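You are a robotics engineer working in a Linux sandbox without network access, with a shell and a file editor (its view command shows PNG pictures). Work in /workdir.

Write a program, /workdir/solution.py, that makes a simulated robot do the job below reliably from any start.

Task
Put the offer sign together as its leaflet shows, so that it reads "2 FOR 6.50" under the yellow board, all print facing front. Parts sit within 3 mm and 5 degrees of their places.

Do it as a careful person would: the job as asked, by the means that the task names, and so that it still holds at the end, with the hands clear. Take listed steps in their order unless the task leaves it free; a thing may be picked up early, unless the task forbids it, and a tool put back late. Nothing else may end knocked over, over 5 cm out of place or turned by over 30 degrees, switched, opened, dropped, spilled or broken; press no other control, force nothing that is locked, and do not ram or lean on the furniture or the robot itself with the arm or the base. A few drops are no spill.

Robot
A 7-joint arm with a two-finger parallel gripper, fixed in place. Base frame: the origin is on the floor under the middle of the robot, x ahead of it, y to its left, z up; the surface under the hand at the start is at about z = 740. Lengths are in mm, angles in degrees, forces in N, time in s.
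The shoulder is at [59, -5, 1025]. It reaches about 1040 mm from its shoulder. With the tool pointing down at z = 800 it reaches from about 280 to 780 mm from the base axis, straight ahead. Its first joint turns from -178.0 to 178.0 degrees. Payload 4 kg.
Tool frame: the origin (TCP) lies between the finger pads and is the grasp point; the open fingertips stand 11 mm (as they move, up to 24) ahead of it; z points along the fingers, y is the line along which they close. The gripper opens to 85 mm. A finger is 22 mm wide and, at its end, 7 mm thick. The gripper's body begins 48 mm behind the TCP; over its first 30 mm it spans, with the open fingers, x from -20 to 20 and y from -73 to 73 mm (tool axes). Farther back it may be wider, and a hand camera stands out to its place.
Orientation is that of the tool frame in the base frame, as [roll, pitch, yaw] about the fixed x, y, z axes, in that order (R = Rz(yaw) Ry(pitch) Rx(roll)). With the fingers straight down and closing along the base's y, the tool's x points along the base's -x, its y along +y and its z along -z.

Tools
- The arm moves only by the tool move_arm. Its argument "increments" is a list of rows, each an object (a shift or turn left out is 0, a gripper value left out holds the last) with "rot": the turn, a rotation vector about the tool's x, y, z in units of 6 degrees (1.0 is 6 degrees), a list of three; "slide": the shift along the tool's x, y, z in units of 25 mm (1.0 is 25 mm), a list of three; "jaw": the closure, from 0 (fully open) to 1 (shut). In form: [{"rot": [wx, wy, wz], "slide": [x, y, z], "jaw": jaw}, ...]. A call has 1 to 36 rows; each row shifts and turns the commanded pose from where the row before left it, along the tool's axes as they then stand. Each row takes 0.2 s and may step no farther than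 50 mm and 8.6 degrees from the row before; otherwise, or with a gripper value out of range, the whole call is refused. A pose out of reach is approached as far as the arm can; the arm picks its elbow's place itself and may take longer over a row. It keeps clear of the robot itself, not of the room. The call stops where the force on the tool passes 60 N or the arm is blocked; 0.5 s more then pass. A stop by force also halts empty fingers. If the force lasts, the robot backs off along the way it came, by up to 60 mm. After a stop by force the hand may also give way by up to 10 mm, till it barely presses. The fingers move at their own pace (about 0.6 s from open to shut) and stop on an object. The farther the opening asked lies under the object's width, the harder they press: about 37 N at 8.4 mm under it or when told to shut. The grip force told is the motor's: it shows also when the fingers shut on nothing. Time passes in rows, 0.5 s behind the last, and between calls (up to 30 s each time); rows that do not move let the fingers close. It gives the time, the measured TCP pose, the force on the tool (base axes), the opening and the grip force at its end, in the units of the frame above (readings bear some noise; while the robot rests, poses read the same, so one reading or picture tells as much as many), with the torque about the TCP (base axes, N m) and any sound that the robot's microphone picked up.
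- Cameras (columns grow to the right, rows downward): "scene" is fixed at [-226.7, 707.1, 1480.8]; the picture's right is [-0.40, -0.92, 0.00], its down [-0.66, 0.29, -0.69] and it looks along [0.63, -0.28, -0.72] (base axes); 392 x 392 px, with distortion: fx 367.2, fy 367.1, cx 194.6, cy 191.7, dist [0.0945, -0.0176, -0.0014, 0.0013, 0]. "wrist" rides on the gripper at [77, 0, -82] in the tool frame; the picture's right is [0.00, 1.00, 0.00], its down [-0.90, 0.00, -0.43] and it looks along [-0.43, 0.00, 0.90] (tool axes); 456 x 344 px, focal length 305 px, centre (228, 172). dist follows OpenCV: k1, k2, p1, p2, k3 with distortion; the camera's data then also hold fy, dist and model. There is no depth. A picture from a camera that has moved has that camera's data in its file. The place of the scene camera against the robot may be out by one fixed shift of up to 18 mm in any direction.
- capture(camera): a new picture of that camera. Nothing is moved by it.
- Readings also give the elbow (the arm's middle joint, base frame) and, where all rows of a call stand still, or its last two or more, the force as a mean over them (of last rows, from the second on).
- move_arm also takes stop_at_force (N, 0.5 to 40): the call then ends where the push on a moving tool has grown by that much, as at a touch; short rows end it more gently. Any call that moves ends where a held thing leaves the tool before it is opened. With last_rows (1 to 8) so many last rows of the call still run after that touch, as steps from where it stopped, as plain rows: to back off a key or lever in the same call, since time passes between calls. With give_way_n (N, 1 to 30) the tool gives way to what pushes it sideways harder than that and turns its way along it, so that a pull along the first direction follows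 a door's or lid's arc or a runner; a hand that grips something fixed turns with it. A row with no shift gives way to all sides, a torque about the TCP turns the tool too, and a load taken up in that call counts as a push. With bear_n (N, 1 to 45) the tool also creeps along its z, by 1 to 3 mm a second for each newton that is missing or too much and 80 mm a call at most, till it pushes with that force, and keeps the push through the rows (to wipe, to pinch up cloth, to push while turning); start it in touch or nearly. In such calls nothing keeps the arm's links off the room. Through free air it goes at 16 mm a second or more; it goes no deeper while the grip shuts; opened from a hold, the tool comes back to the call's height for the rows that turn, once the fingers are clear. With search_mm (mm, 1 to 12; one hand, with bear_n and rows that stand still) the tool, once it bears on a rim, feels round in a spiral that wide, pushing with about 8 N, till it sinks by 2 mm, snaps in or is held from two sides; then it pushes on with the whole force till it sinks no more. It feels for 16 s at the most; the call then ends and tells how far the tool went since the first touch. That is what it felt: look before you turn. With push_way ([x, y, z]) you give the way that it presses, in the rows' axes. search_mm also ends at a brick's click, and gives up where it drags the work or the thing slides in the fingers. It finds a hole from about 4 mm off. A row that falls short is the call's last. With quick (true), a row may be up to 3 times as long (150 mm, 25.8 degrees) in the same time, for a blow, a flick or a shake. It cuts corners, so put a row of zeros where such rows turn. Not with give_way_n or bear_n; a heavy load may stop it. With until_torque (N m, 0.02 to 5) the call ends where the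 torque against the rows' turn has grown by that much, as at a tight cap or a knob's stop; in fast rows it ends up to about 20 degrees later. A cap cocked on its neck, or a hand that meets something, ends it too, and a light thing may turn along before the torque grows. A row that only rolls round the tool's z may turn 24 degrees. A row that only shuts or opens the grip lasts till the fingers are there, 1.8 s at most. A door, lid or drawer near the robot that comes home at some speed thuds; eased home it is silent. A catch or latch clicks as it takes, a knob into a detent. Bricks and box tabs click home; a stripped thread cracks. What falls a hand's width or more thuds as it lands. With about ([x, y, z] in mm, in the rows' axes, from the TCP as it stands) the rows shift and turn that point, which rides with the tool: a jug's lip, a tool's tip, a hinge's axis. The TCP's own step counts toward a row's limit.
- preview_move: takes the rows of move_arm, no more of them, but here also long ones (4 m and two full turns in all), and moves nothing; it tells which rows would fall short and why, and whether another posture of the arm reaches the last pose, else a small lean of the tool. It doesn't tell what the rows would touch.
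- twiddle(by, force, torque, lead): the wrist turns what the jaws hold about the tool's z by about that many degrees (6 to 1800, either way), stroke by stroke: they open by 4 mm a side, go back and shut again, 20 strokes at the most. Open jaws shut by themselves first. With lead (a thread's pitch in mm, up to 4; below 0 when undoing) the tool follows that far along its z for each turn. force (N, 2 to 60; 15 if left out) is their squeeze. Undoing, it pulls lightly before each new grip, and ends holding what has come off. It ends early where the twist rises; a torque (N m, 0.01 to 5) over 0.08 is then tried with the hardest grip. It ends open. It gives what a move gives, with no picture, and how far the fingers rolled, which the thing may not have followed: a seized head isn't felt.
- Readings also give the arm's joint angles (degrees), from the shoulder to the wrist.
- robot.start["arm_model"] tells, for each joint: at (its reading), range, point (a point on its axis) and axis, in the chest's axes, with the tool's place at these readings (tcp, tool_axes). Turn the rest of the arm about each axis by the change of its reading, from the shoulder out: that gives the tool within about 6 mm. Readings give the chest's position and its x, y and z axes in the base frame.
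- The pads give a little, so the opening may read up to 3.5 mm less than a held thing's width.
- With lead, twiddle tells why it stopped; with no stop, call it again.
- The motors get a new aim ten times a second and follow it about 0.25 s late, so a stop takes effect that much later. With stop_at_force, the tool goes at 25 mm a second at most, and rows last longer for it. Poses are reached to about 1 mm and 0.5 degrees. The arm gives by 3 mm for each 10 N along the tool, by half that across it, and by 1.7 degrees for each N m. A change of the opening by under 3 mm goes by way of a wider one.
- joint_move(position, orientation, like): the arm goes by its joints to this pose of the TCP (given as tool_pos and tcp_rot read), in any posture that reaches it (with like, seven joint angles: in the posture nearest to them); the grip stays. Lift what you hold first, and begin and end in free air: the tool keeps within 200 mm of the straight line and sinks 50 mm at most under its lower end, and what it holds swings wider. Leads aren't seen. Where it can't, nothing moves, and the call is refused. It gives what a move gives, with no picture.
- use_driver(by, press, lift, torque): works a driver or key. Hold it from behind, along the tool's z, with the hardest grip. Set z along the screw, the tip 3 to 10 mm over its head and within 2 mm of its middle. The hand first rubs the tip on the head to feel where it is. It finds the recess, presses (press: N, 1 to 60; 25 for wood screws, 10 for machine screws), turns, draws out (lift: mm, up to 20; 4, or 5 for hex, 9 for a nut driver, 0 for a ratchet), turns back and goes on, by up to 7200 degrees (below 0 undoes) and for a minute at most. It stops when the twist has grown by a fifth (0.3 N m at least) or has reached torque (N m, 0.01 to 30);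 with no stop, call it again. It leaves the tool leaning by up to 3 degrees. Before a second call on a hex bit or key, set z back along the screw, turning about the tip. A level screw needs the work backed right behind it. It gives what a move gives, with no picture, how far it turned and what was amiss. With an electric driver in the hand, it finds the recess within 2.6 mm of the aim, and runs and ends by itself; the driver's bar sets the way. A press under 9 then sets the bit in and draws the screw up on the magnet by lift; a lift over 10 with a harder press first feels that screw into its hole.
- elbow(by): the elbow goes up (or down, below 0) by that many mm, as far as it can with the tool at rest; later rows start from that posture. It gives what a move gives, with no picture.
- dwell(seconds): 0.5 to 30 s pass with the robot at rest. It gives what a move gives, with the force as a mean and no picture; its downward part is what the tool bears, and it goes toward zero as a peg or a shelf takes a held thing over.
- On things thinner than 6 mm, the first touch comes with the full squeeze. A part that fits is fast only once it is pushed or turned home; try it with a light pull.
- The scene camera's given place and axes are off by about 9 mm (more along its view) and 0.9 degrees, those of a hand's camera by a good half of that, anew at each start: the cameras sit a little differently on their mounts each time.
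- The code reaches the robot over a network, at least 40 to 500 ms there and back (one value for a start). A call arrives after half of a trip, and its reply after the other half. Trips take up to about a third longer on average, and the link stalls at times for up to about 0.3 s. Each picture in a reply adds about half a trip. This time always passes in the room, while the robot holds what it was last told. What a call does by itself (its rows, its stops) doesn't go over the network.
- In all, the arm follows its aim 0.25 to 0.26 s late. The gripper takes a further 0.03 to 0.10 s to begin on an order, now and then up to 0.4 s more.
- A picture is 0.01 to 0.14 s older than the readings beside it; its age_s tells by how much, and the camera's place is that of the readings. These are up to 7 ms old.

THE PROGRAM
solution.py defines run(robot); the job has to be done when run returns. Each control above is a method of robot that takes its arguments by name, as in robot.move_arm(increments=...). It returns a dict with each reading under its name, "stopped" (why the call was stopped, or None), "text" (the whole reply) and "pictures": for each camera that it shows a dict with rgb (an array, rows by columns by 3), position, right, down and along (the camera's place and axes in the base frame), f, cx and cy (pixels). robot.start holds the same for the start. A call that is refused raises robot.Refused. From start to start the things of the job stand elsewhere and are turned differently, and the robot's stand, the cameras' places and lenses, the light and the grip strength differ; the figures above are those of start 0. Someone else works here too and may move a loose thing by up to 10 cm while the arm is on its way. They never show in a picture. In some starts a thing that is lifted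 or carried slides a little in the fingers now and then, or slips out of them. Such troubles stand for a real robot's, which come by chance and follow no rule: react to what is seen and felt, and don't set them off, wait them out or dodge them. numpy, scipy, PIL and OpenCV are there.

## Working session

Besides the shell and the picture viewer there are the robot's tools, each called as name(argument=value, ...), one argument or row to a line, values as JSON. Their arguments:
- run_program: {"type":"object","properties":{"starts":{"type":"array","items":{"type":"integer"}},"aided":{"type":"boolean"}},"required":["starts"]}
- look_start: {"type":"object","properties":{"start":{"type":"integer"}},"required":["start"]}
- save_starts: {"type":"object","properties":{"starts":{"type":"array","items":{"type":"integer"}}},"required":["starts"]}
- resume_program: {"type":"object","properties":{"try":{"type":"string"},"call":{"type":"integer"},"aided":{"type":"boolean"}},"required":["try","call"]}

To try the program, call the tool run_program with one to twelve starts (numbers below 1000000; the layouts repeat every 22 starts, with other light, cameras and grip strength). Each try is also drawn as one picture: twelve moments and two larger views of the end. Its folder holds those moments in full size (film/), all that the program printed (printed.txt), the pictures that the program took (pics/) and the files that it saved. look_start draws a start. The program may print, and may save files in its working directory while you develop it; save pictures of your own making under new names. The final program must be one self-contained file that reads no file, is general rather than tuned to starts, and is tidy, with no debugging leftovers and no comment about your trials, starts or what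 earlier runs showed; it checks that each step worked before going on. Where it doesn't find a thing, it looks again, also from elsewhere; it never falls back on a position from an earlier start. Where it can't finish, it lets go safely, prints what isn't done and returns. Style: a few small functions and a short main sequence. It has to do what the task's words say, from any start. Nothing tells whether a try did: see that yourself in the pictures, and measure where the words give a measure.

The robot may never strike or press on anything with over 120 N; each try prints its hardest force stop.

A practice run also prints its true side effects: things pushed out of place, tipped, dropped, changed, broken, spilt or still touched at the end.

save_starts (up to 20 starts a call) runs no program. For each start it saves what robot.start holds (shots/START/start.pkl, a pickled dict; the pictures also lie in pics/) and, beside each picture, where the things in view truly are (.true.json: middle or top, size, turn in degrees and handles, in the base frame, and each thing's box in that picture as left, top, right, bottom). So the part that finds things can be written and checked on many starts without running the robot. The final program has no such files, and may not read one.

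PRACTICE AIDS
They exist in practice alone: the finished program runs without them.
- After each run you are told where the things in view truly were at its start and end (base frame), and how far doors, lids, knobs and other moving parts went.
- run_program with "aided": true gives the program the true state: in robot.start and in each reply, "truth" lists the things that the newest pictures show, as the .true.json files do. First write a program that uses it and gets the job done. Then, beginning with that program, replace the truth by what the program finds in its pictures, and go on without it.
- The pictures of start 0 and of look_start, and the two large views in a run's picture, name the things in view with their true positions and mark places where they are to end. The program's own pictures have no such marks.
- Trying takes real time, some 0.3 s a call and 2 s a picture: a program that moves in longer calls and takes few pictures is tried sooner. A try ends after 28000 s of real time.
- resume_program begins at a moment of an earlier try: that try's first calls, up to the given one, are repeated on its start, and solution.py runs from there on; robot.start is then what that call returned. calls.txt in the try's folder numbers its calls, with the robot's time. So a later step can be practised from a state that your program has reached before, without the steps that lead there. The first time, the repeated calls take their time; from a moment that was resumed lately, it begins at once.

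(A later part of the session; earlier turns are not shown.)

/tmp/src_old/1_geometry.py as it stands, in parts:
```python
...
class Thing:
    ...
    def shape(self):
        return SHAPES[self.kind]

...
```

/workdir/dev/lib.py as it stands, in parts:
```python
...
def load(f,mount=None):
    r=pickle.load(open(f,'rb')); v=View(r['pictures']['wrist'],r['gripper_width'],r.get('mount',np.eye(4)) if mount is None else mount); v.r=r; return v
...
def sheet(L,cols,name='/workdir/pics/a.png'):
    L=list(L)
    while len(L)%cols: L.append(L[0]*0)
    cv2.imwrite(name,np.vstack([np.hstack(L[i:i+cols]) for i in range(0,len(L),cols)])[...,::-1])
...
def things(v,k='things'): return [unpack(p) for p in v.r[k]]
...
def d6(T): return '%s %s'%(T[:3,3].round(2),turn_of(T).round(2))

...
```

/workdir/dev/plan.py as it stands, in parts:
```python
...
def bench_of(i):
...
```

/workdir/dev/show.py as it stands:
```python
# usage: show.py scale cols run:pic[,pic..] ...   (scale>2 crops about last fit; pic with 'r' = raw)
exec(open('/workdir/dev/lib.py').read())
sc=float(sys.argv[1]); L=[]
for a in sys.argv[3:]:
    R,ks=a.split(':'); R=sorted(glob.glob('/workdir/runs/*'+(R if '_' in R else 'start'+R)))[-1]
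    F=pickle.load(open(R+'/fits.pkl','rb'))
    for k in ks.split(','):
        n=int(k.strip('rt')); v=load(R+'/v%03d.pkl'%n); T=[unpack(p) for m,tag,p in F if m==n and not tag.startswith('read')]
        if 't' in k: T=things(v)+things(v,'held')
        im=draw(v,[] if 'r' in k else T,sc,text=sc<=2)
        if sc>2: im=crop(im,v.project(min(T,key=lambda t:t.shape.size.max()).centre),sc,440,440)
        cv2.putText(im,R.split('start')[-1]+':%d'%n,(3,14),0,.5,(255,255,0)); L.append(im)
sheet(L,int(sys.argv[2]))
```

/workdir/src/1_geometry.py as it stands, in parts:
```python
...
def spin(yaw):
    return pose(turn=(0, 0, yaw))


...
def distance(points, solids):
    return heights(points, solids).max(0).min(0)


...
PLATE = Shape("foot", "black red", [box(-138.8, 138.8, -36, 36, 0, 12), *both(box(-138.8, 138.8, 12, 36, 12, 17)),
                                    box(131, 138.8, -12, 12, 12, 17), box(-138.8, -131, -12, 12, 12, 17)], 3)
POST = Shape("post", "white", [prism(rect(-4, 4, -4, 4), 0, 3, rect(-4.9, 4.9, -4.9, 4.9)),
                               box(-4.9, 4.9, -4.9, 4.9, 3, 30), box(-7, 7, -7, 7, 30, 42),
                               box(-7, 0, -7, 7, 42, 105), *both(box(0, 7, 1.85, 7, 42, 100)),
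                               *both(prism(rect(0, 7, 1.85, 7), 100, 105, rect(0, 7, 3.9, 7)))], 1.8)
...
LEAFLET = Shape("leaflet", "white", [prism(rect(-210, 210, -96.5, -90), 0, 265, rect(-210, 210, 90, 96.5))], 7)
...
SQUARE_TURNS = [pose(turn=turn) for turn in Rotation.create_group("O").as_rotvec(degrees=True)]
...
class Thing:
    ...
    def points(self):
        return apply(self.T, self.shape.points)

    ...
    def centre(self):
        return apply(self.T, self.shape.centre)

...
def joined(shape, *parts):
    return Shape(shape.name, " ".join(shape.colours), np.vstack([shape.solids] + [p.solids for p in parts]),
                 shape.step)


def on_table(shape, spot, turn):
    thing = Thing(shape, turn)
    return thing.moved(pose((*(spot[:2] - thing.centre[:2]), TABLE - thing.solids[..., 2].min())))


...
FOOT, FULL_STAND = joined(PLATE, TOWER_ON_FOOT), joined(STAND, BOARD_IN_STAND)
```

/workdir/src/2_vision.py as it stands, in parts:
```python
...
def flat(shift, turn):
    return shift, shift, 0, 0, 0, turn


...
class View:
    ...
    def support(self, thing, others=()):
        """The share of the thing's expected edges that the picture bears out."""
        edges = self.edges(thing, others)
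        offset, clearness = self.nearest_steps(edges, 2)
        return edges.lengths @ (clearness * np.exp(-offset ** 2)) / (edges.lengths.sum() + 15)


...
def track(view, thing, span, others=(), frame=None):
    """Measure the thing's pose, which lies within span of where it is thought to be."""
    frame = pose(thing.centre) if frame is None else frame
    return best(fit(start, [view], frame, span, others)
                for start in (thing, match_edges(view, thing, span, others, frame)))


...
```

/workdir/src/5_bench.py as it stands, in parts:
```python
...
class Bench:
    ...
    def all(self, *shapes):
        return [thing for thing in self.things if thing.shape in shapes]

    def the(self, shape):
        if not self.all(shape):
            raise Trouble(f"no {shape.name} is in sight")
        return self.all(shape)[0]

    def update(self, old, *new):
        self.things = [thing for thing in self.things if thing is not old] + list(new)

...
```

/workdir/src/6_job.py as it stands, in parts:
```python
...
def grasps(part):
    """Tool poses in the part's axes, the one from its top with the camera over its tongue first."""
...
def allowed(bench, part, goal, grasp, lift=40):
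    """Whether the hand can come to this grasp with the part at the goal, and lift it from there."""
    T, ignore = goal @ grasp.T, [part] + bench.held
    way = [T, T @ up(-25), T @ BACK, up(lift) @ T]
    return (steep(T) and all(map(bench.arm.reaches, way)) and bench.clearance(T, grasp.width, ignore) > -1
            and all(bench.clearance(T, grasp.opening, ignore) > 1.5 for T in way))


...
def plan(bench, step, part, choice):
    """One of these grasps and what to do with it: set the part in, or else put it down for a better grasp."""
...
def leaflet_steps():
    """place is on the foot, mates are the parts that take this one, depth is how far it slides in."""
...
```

View /workdir/pics/a.png

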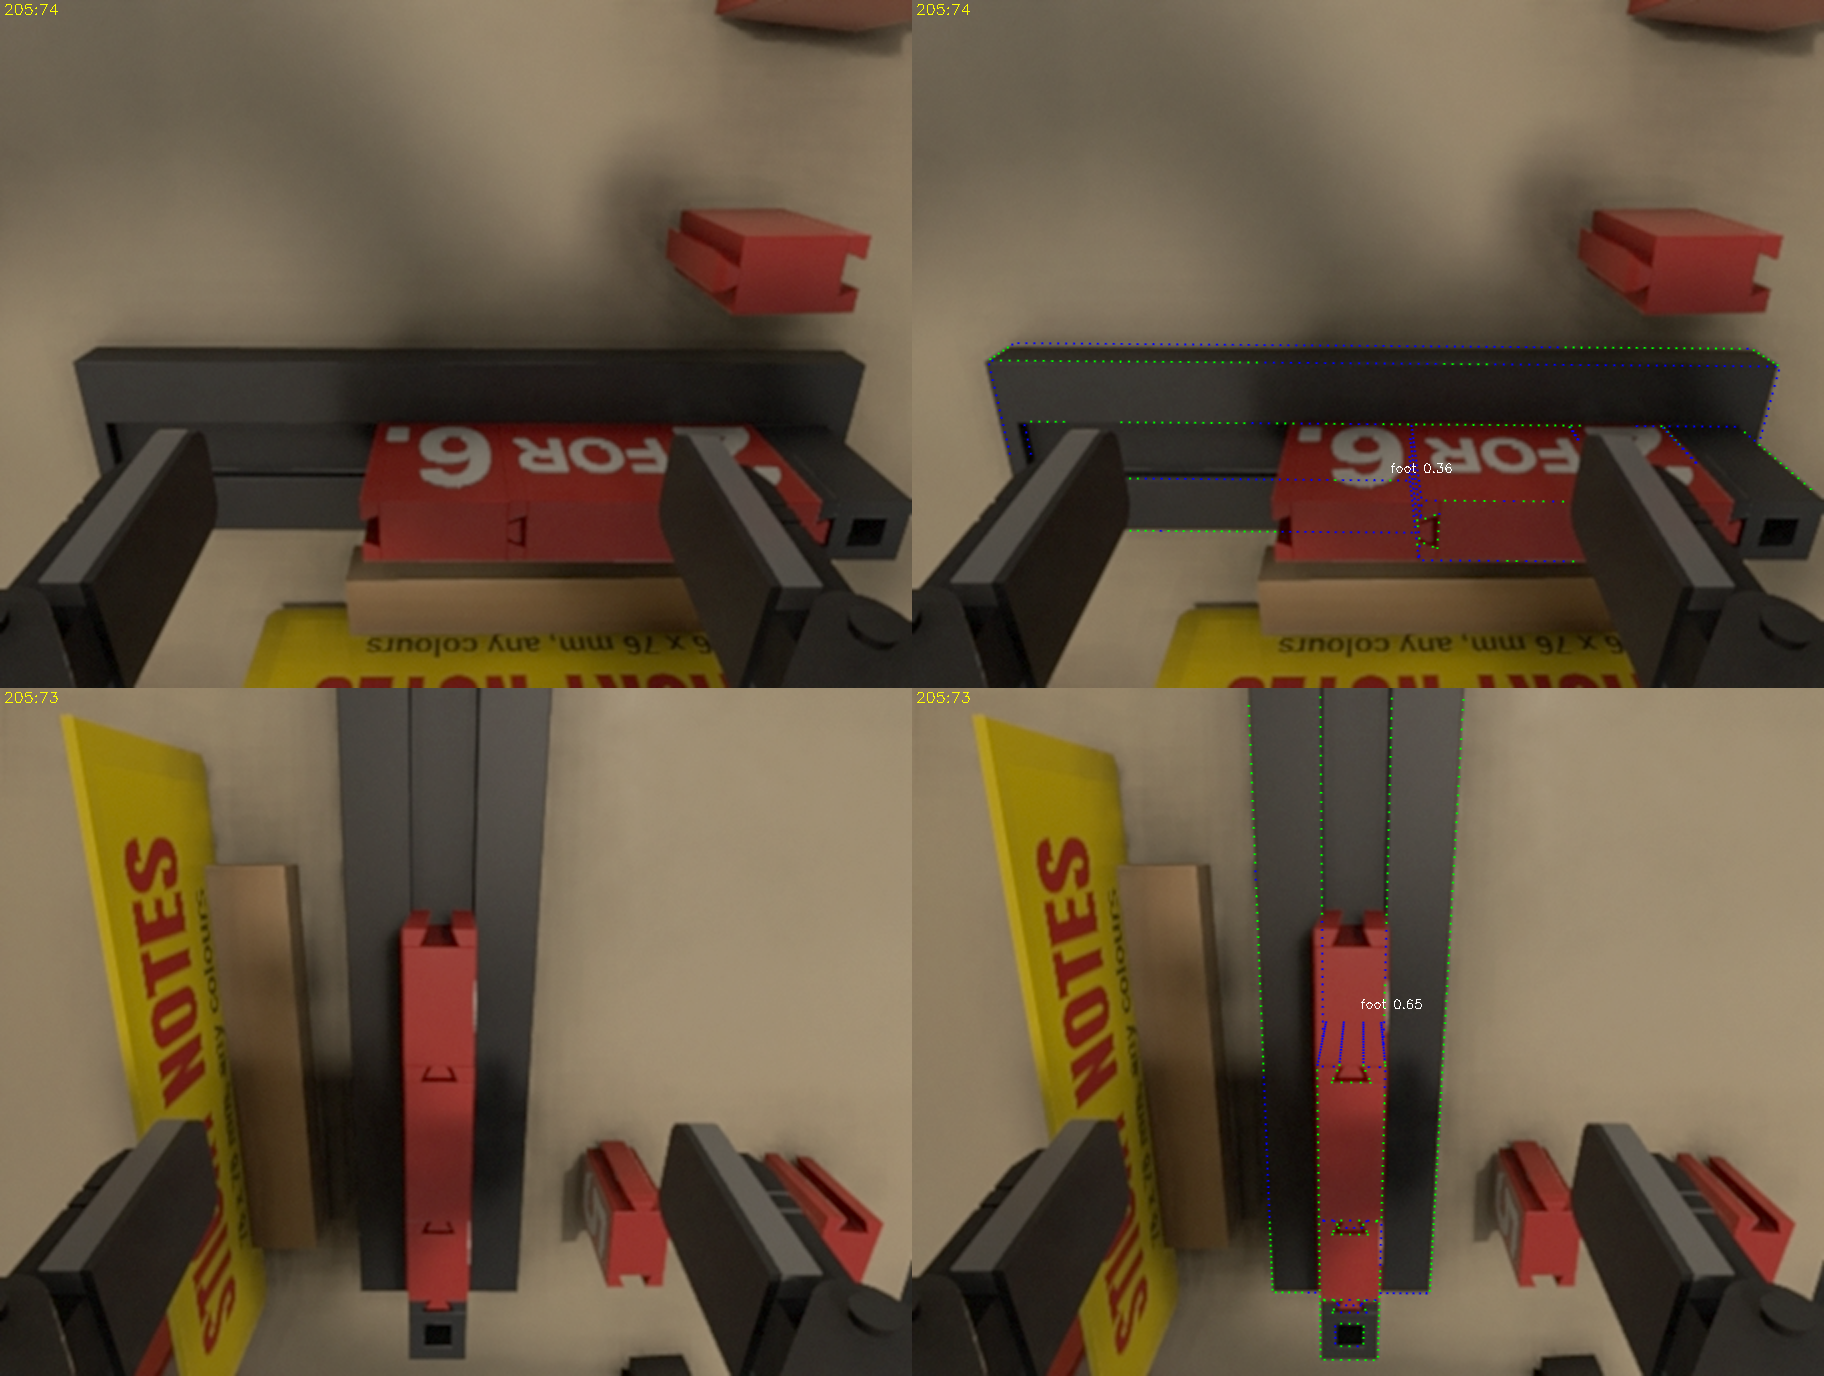

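```bash
cd /workdir; cat dev/lib.py; cat > /tmp/a.py <<'E'
exec(open('/workdir/dev/lib.py').read())
R='/workdir/runs/018_start205'
for n in (73,74,84,85):
    v=load(R+'/v%03d.pkl'%n); T=things(v); sign=[t for t in T if t.shape.name=='foot'][0]; others=[t for t in T if t is not sign]
    st=list(leaflet_steps())[2]; part=Thing(st.shape,sign.T@st.place)
    print(n,'support',v.support(sign,others),v.support(sign,others+[part]))
    for sp in (flat(8,2),(8,8,2,0,0,2),(8,8,2,.3,.3,2)):
        r=track(v,sign,sp,others+[part],part.T); print(sp,round(r.score,2),d6(inv(sign.T)@r.T))
E
python3 /tmp/a.py; grep -h "track foot" runs/018_*/log.txt | awk '{print $3}' | sort | uniq -c | awk '{printf "%s:%s ",$2,$1}'
```

```text
import glob,pickle,json,time,sys,os
os.environ['OPENBLAS_NUM_THREADS']='1'
for f in sorted(glob.glob('/workdir/src/[0-9]_*.py')): exec(compile(open(f).read(),f,'exec'))
np.set_printoptions(precision=2,suppress=True,linewidth=200)
def load(f,mount=None):
    r=pickle.load(open(f,'rb')); v=View(r['pictures']['wrist'],r['gripper_width'],r.get('mount',np.eye(4)) if mount is None else mount); v.r=r; return v
def draw(v,things,sc=2,text=True,fingers=False):
    im=cv2.resize((255*(v.r['pictures']['wrist']['rgb']/255.)**.75).astype('uint8'),None,fx=sc,fy=sc,interpolation=cv2.INTER_CUBIC)
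    for t in things:
        e=v.edges(t); d,w=v.nearest_steps(e,2)
        for p,ww,dd in zip(e.pixels,w,d):
            cv2.circle(im,tuple(np.round(((p+.5)*sc-.5)*16).astype(int).tolist()),8 if sc<3 else 14,(0,255,0) if ww>.4 and abs(dd)<.7 else (0,0,255),-1,cv2.LINE_AA,4)
        if text: cv2.putText(im,'%s %.2f'%((t.text or t.shape.name[-5:]),t.score),tuple((np.clip(v.project(t.centre),8,[420,340])*sc+[8,0]).astype(int).tolist()),0,.42,(255,255,255))
    if fingers:
        cs,_=cv2.findContours(cv2.resize(np.uint8(v.cover(v.fingers)),None,fx=sc,fy=sc),cv2.RETR_LIST,cv2.CHAIN_APPROX_NONE); cv2.drawContours(im,cs,-1,(255,0,255))
    return im
def sheet(L,cols,name='/workdir/pics/a.png'):
    L=list(L)
    while len(L)%cols: L.append(L[0]*0)
    cv2.imwrite(name,np.vstack([np.hstack(L[i:i+cols]) for i in range(0,len(L),cols)])[...,::-1])
_ALL=[FIGURE,POINTED,WORD,END,TOWER,POST,BOARD,RACK,STAND,LEAFLET,FOOT,FULL_STAND]
def unpack(p):
    s=[s for s in _ALL if s.solids.shape==p[2].shape and abs(s.solids-p[2]).max()<4]
    return Thing(s[0] if s else Shape(p[0],' '.join(p[1]),p[2],p[3]),p[4],p[5],p[6])
def things(v,k='things'): return [unpack(p) for p in v.r[k]]
def crop(im,c,sc,w,h):
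    M=np.float32([[1,0,w/2-c[0]*sc],[0,1,h/2-c[1]*sc]]).round(); return cv2.warpAffine(im,M,(w,h))
def d6(T): return '%s %s'%(T[:3,3].round(2),turn_of(T).round(2))

if os.path.exists('/workdir/pics/a.png'): os.remove('/workdir/pics/a.png')
73 support 0.4685719581902531 0.5240710751216766
(8, 8, 0, 0, 0, 2) 0.72 [-0.2  -0.51  0.  ] [0.   0.   0.05]
(8, 8, 2, 0, 0, 2) 0.72 [-0.02 -0.52  0.31] [0.   0.   0.05]
(8, 8, 2, 0.3, 0.3, 2) 0.75 [ 0.16 -0.45  0.52] [ 0.16 -0.37  0.02]
74 support 0.25151318525435895 0.280083732402009
(8, 8, 0, 0, 0, 2) 0.41 [0.47 0.86 0.  ] [ 0.    0.   -0.12]
(8, 8, 2, 0, 0, 2) 0.43 [0.6  0.57 0.72] [ 0.    0.   -0.14]
(8, 8, 2, 0.3, 0.3, 2) 0.44 [-0.55  1.08 -0.61] [-0.4   0.17 -0.15]
84 support 0.5768359171177971 0.6476365647234277
(8, 8, 0, 0, 0, 2) 0.71 [-0.03 -0.25  0.  ] [ 0.   0.  -0.1]
(8, 8, 2, 0, 0, 2) 0.71 [ 0.09 -0.25  0.24] [ 0.   0.  -0.1]
(8, 8, 2, 0.3, 0.3, 2) 0.74 [ 0.23 -0.19  0.47] [ 0.14 -0.36 -0.12]
85 support 0.31478102108090067 0.35361919340894016
(8, 8, 0, 0, 0, 2) 0.39 [0.1  0.43 0.  ] [ 0.    0.   -0.12]
(8, 8, 2, 0, 0, 2) 0.42 [0.37 0.14 0.62] [ 0.    0.   -0.11]
(8, 8, 2, 0.3, 0.3, 2) 0.42 [ 0.21 -0.01  0.36] [-0.42 -0.18 -0.14]
0.34:1 0.35:2 0.36:1 0.37:1 0.39:1 0.42:1 0.45:1 0.46:1 0.48:2 0.49:2 0.50:1 0.51:1 0.53:1 0.54:3 0.56:1 0.57:3 0.58:3 0.59:1 0.60:2 0.61:2 0.62:3 0.63:1 0.64:4 0.65:4 0.67:1 0.68:5 0.69:1 0.71:2 0.72:2 0.73:1 0.74:7 0.75:5 0.76:2 0.78:2 0.82:2 0.85:1 0.86:3 
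```

```bash
cd /workdir; python3 dev/show.py 1.3 3 201:48,50,51 203:151,152,154
```

```text
(no output)
```

View /workdir/pics/a.png

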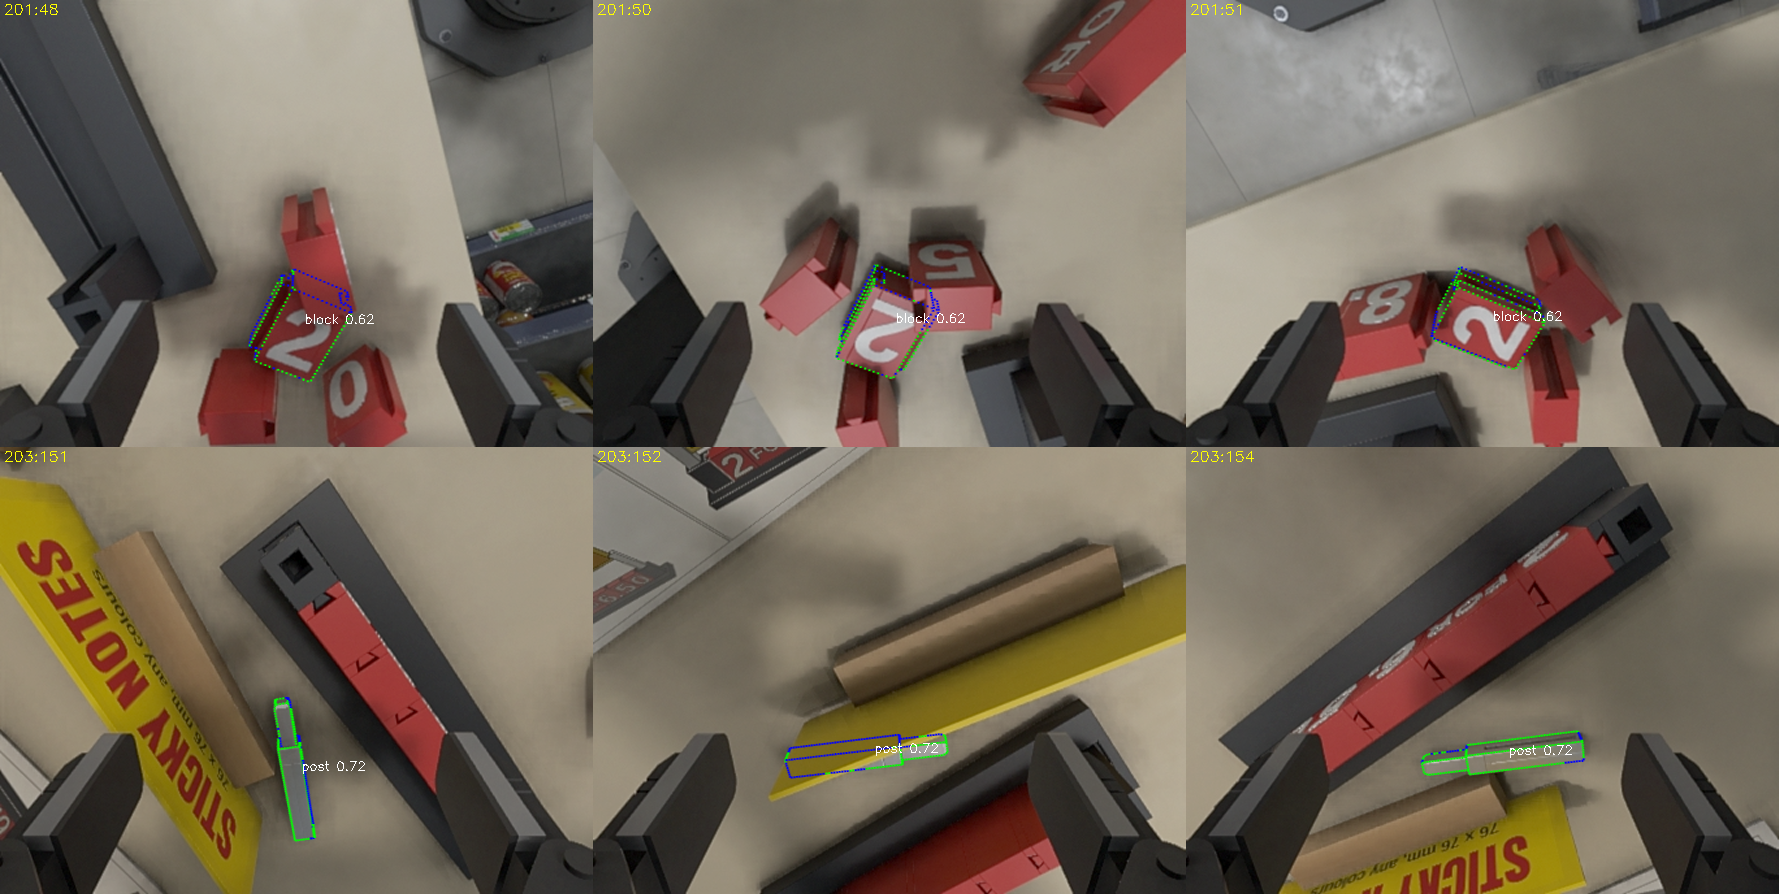

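```bash
cd /workdir; grep -l "left the tool\|leaves the tool\|slipped" runs/*/log.txt | head -30; grep -h "left the tool\|leaves the tool\|slipped" runs/*/log.txt | grep -v INJECTED | cut -c1-220 | head -30
```

```text
runs/013_start156/log.txt
runs/013_start163/log.txt
runs/014_start180/log.txt
runs/015_start181/log.txt
runs/015_start182/log.txt
runs/015_start184/log.txt
runs/015_start193/log.txt
runs/018_start200/log.txt
runs/018_start201/log.txt
runs/018_start203/log.txt
runs/018_start205/log.txt
  move False {} err [ 0.1  0.9 -1.4] [-0.1 -0.1  0.1] F [0.0, 0.7, -0.8] Tq [0.0, 0.02, 0.01] w 0.0 stopped in row 8: the held thing left the tool call 177
TROUBLE the arm stopped on its way (stopped in row 8: the held thing left the tool; the commanded pose is now the measured one) call 177
  move False {} err [167.5 -19.2  -8.8] [-0.1 -0.1 84.7] F [2.0, -0.3, 0.4] Tq [0.01, 0.13, -0.01] w 0.1 stopped in row 22: the held thing left the tool call 116
TROUBLE the arm stopped on its way (stopped in row 22: the held thing left the tool; the commanded pose is now the measured one) call 116
  move False {} err [288.  -24.4  -5.9] [ -0.2   0.  110.5] F [0.6, -0.4, 1.0] Tq [0.05, 0.05, 0.01] w 0.0 stopped in row 12: the held thing left the tool call 184
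TROUBLE the arm stopped on its way (stopped in row 12: the held thing left the tool; the commanded pose is now the measured one) call 184
  move False {} err [ -80.7 -132.4   41. ] [-0.6 -0.1 99.6] F [-0.2, -0.7, 0.9] Tq [-0.01, 0.04, 0.0] w 0.0 stopped in row 1: the held thing left the tool call 415
TROUBLE the arm stopped on its way (stopped in row 1: the held thing left the tool; the commanded pose is now the measured one) call 415
  move False {'stop_at_force': 15} err [-0.6 -0.4  0.1] [0.2 0.1 0. ] F [-0.3, 0.1, 0.0] Tq [0.0, 0.02, -0.01] w 0.0 stopped in row 5: the held thing left the tool call 266
TROUBLE the arm stopped on its way (stopped in row 5: the held thing left the tool; the commanded pose is now the measured one) call 266
  move False {} err [-88.  -99.7  -7.7] [  -0.4    0.1 -128. ] F [0.6, 0.9, -0.3] Tq [0.01, 0.04, 0.04] w 0.0 stopped in row 7: the held thing left the tool call 315
TROUBLE the arm stopped on its way (stopped in row 7: the held thing left the tool; the commanded pose is now the measured one) call 315
```

```bash
cd /workdir; cat dev/plan.py; ls shots | tr '\n' ' '; ls dev
```

```text
exec(open('/workdir/dev/lib.py').read())
N={'two':'2','five':'5','zero':'0','three':'3','six':'6.','eight':'8.'}
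def bench_of(i):
    class R: start=pickle.load(open(f'/workdir/shots/{i}/start.pkl','rb'))
    b=Bench(R); T={}
    for f in glob.glob(f'/workdir/shots/{i}/pics/*.true.json'):
        d=json.load(open(f))
        for t in (d if isinstance(d,list) else d['things']): T[t['name'],tuple(t['centre'])]=t
    for (n,c),t in T.items():
        tx=N.get(n.split()[1]) if n.startswith('figure') else 'FOR' if n=='word block' else None
        sh=SHAPE_OF[tx] if tx else {'sign foot':FOOT,'end piece':END,'grooved post':POST,'offer board':BOARD}.get(n)
        if sh: b.things.append(Thing(sh,pose(c,(0,0,t['yaw']))@pose(-sh.centre),1,tx))
    P=b.all(POST); b.things.append(on_table(RACK,(P[0].centre+P[-1].centre)/2,spin(bearing(P[0].T[:,0])+90)))
    b.things.append(Thing(STAND,b.the(BOARD).T@up(-6)))
    three=[t for t in b.things if t.text=='3']
    if three: b.things.append(on_table(LEAFLET,three[0].centre+(90,425,0) if i!=16 else np.array([494,-713]),spin(-45 if i!=16 else -133)))
    return b
if __name__=='__main__':
  for i in range(22):
    b=bench_of(i); out=[]
    for k,st in enumerate(leaflet_steps()):
        c=[t for t in b.all(st.shape) if t.text in (None,st.name)]
        if not c: out.append(st.name+':?'); continue
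        part=c[0]; goal=Thing(st.shape,b.the(FOOT).T@st.place)
        G=[g for g in grasps(part) if allowed(b,part,part.T,g)]
        ok=[g for g in G if (part.shape in (POST,BOARD) or g.T[0,0]+g.T[2,2]<-1.99) and allowed(b,part,goal.T,g,st.depth+HOVER)]
        s='%.0f'%np.degrees(np.arccos(min(1,-ok[0].T[2,2]))) if ok else 'R%d'%len(G)+('' if allowed(b,part,goal.T,next(grasps(goal)),st.depth+HOVER) else '!GOAL')
        out.append(st.name[:5]+':'+s); b.things.remove(part)
    print(i,*out)
0 1 10 11 12 13 14 15 16 17 18 19 2 20 21 3 4 5 6 7 8 9 ba.py
base.py
brief.sh
dbg.py
ed.py
geo.py
geo2.py
kin.py
lib.py
masks.py
pecks.py
plan.py
sheet.py
show.py
slides.py
t1.py
t2.py
t3.py
t4.py
t5.py
t6.py
t7.py
t8.py
vis0.py
vs.py
x1.py
```

```bash
cd /workdir; cat > dev/drops.py <<'E'
import sys
__name__='x'
exec(open('/workdir/dev/plan.py').read())
class FV:
    masks={'table':np.ones((4,4),np.float32)}; free=masks['table']
    def project(s,p): return p[...,:2]*0
def cases(n,seed=0):
    rng=np.random.default_rng(seed)
    for c in range(n):
        i=c%22; b=bench_of(i); b.views=[FV()]; b.area=[t.points[:,:2] for t in b.things if t.shape is not LEAFLET]
        k=rng.integers(8); steps=list(leaflet_steps()); foot=b.the(FOOT); ok=True
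        for j,st in enumerate(steps[:k+1]):
            cc=[t for t in b.all(st.shape) if t.text in (None,st.name)]
            if cc: b.things.remove(cc[0])
            if j<k: b.seated.append(Thing(st.shape,st.place))
        if not cc: continue
        b.sign=joined(PLATE,*b.seated); b.update(foot,Thing(b.sign,foot.T))
        u=min(1,rng.uniform(0,1.25)); p=cc[0].centre*(1-u)+u*(foot.T@st.place)[:3,3]+rng.normal(0,30,3)
        ups=[t for t in SQUARE_TURNS if abs(t[2,2])<.5] if st.shape is POST else [t for t in SQUARE_TURNS if t[2,0]<.5]+[t for t in SQUARE_TURNS if abs(t[2,1])>.5]*3
        turn=spin(rng.uniform(0,360))@ups[rng.integers(len(ups))]
        S=np.vstack([t.solids for t in b.things]); a0=rng.uniform(0,360); gap=rng.uniform(0,20)
        for r,a in product(range(0,200,4),range(0,360,30)):
            part=on_table(st.shape,p+spin(a+a0)[:3,0]*r,turn)
            if distance(part.points,S).min()>gap: break
        part.text=cc[0].text; b.things.append(part)
        yield c,b,st,part
def simulate(b,st,part):
    log=''
    for _ in range(4):
        try: g,put=choose(b,st,part)
        except Trouble: return log+'X'
        if put.func is insert: return log+'I'
        new=replace(part,T=put.args[1]); b.update(part,new); part=new; log+='U' if part.upright else 'L'
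    return log+'X'
if 'choose' not in globals():
    def choose(b,st,part): return plan(b,st,part,[g for g in grasps(part) if allowed(b,part,part.T,g)])
def plot(b,part,txt):
    im=np.full((300,300,3),255,np.uint8)
    for t in b.things+[part]:
        for s in t.solids: cv2.polylines(im,[cv2.convexHull(np.int32((s[:,:2]-part.centre[:2])*(1,-1)+150))],True,(255,0,0) if t is part else (0,0,0))
    cv2.putText(im,txt,(3,14),0,.5,(0,0,255)); im[-1]=im[:,-1]=128; return im
if len(sys.argv)>2:
    from collections import Counter
    C=Counter(); L=[]; t0=time.time()
    for c,b,st,part in cases(int(sys.argv[1]),int(sys.argv[2])):
        r=simulate(b,st,part); C[st.shape.name,r]+=1
        if r.endswith('X'): L.append(plot(b,part,'%d %s %s r%.0f'%(c,st.name,r,norm(part.centre[:2]))))
    print(sorted(C.items()),time.time()-t0)
    if L: sheet(L[:24],6,'/workdir/pics/d%s.png'%sys.argv[2])
E
python3 dev/drops.py 88 0 & python3 dev/drops.py 88 1; wait
```

```text
Still running in the background as job /tmp/bash_jobs.1000/bb2fb72d3859 (pid 4066).
```

```bash
cd /workdir; cat /tmp/bash_jobs.1000/bb2fb72d3859/std*; python3 -c "
import cv2,numpy as np
cv2.imwrite('pics/a.png',np.vstack([cv2.imread('pics/d%d.png'%i) for i in (0,1)]))"
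```

```text
[(('block', 'I'), 6), (('block', 'LLLLX'), 16), (('block', 'LLUI'), 1), (('block', 'LUI'), 18), (('block', 'UI'), 10), (('block', 'X'), 2), (('end piece', 'LLLLX'), 3), (('end piece', 'LUI'), 5), (('end piece', 'UI'), 1), (('end piece', 'X'), 2), (('post', 'I'), 10), (('post', 'LI'), 7), (('post', 'LLLLX'), 2), (('post', 'X'), 5)] 646.0201179981232
[(('block', 'I'), 4), (('block', 'LLLLX'), 15), (('block', 'LLUI'), 1), (('block', 'LUI'), 20), (('block', 'UI'), 9), (('block', 'X'), 5), (('end piece', 'I'), 1), (('end piece', 'LLLLX'), 4), (('end piece', 'LUI'), 7), (('end piece', 'UI'), 2), (('end piece', 'X'), 2), (('post', 'I'), 4), (('post', 'LI'), 9), (('post', 'LLLLX'), 1), (('post', 'X'), 4)] 698.9403104782104
```

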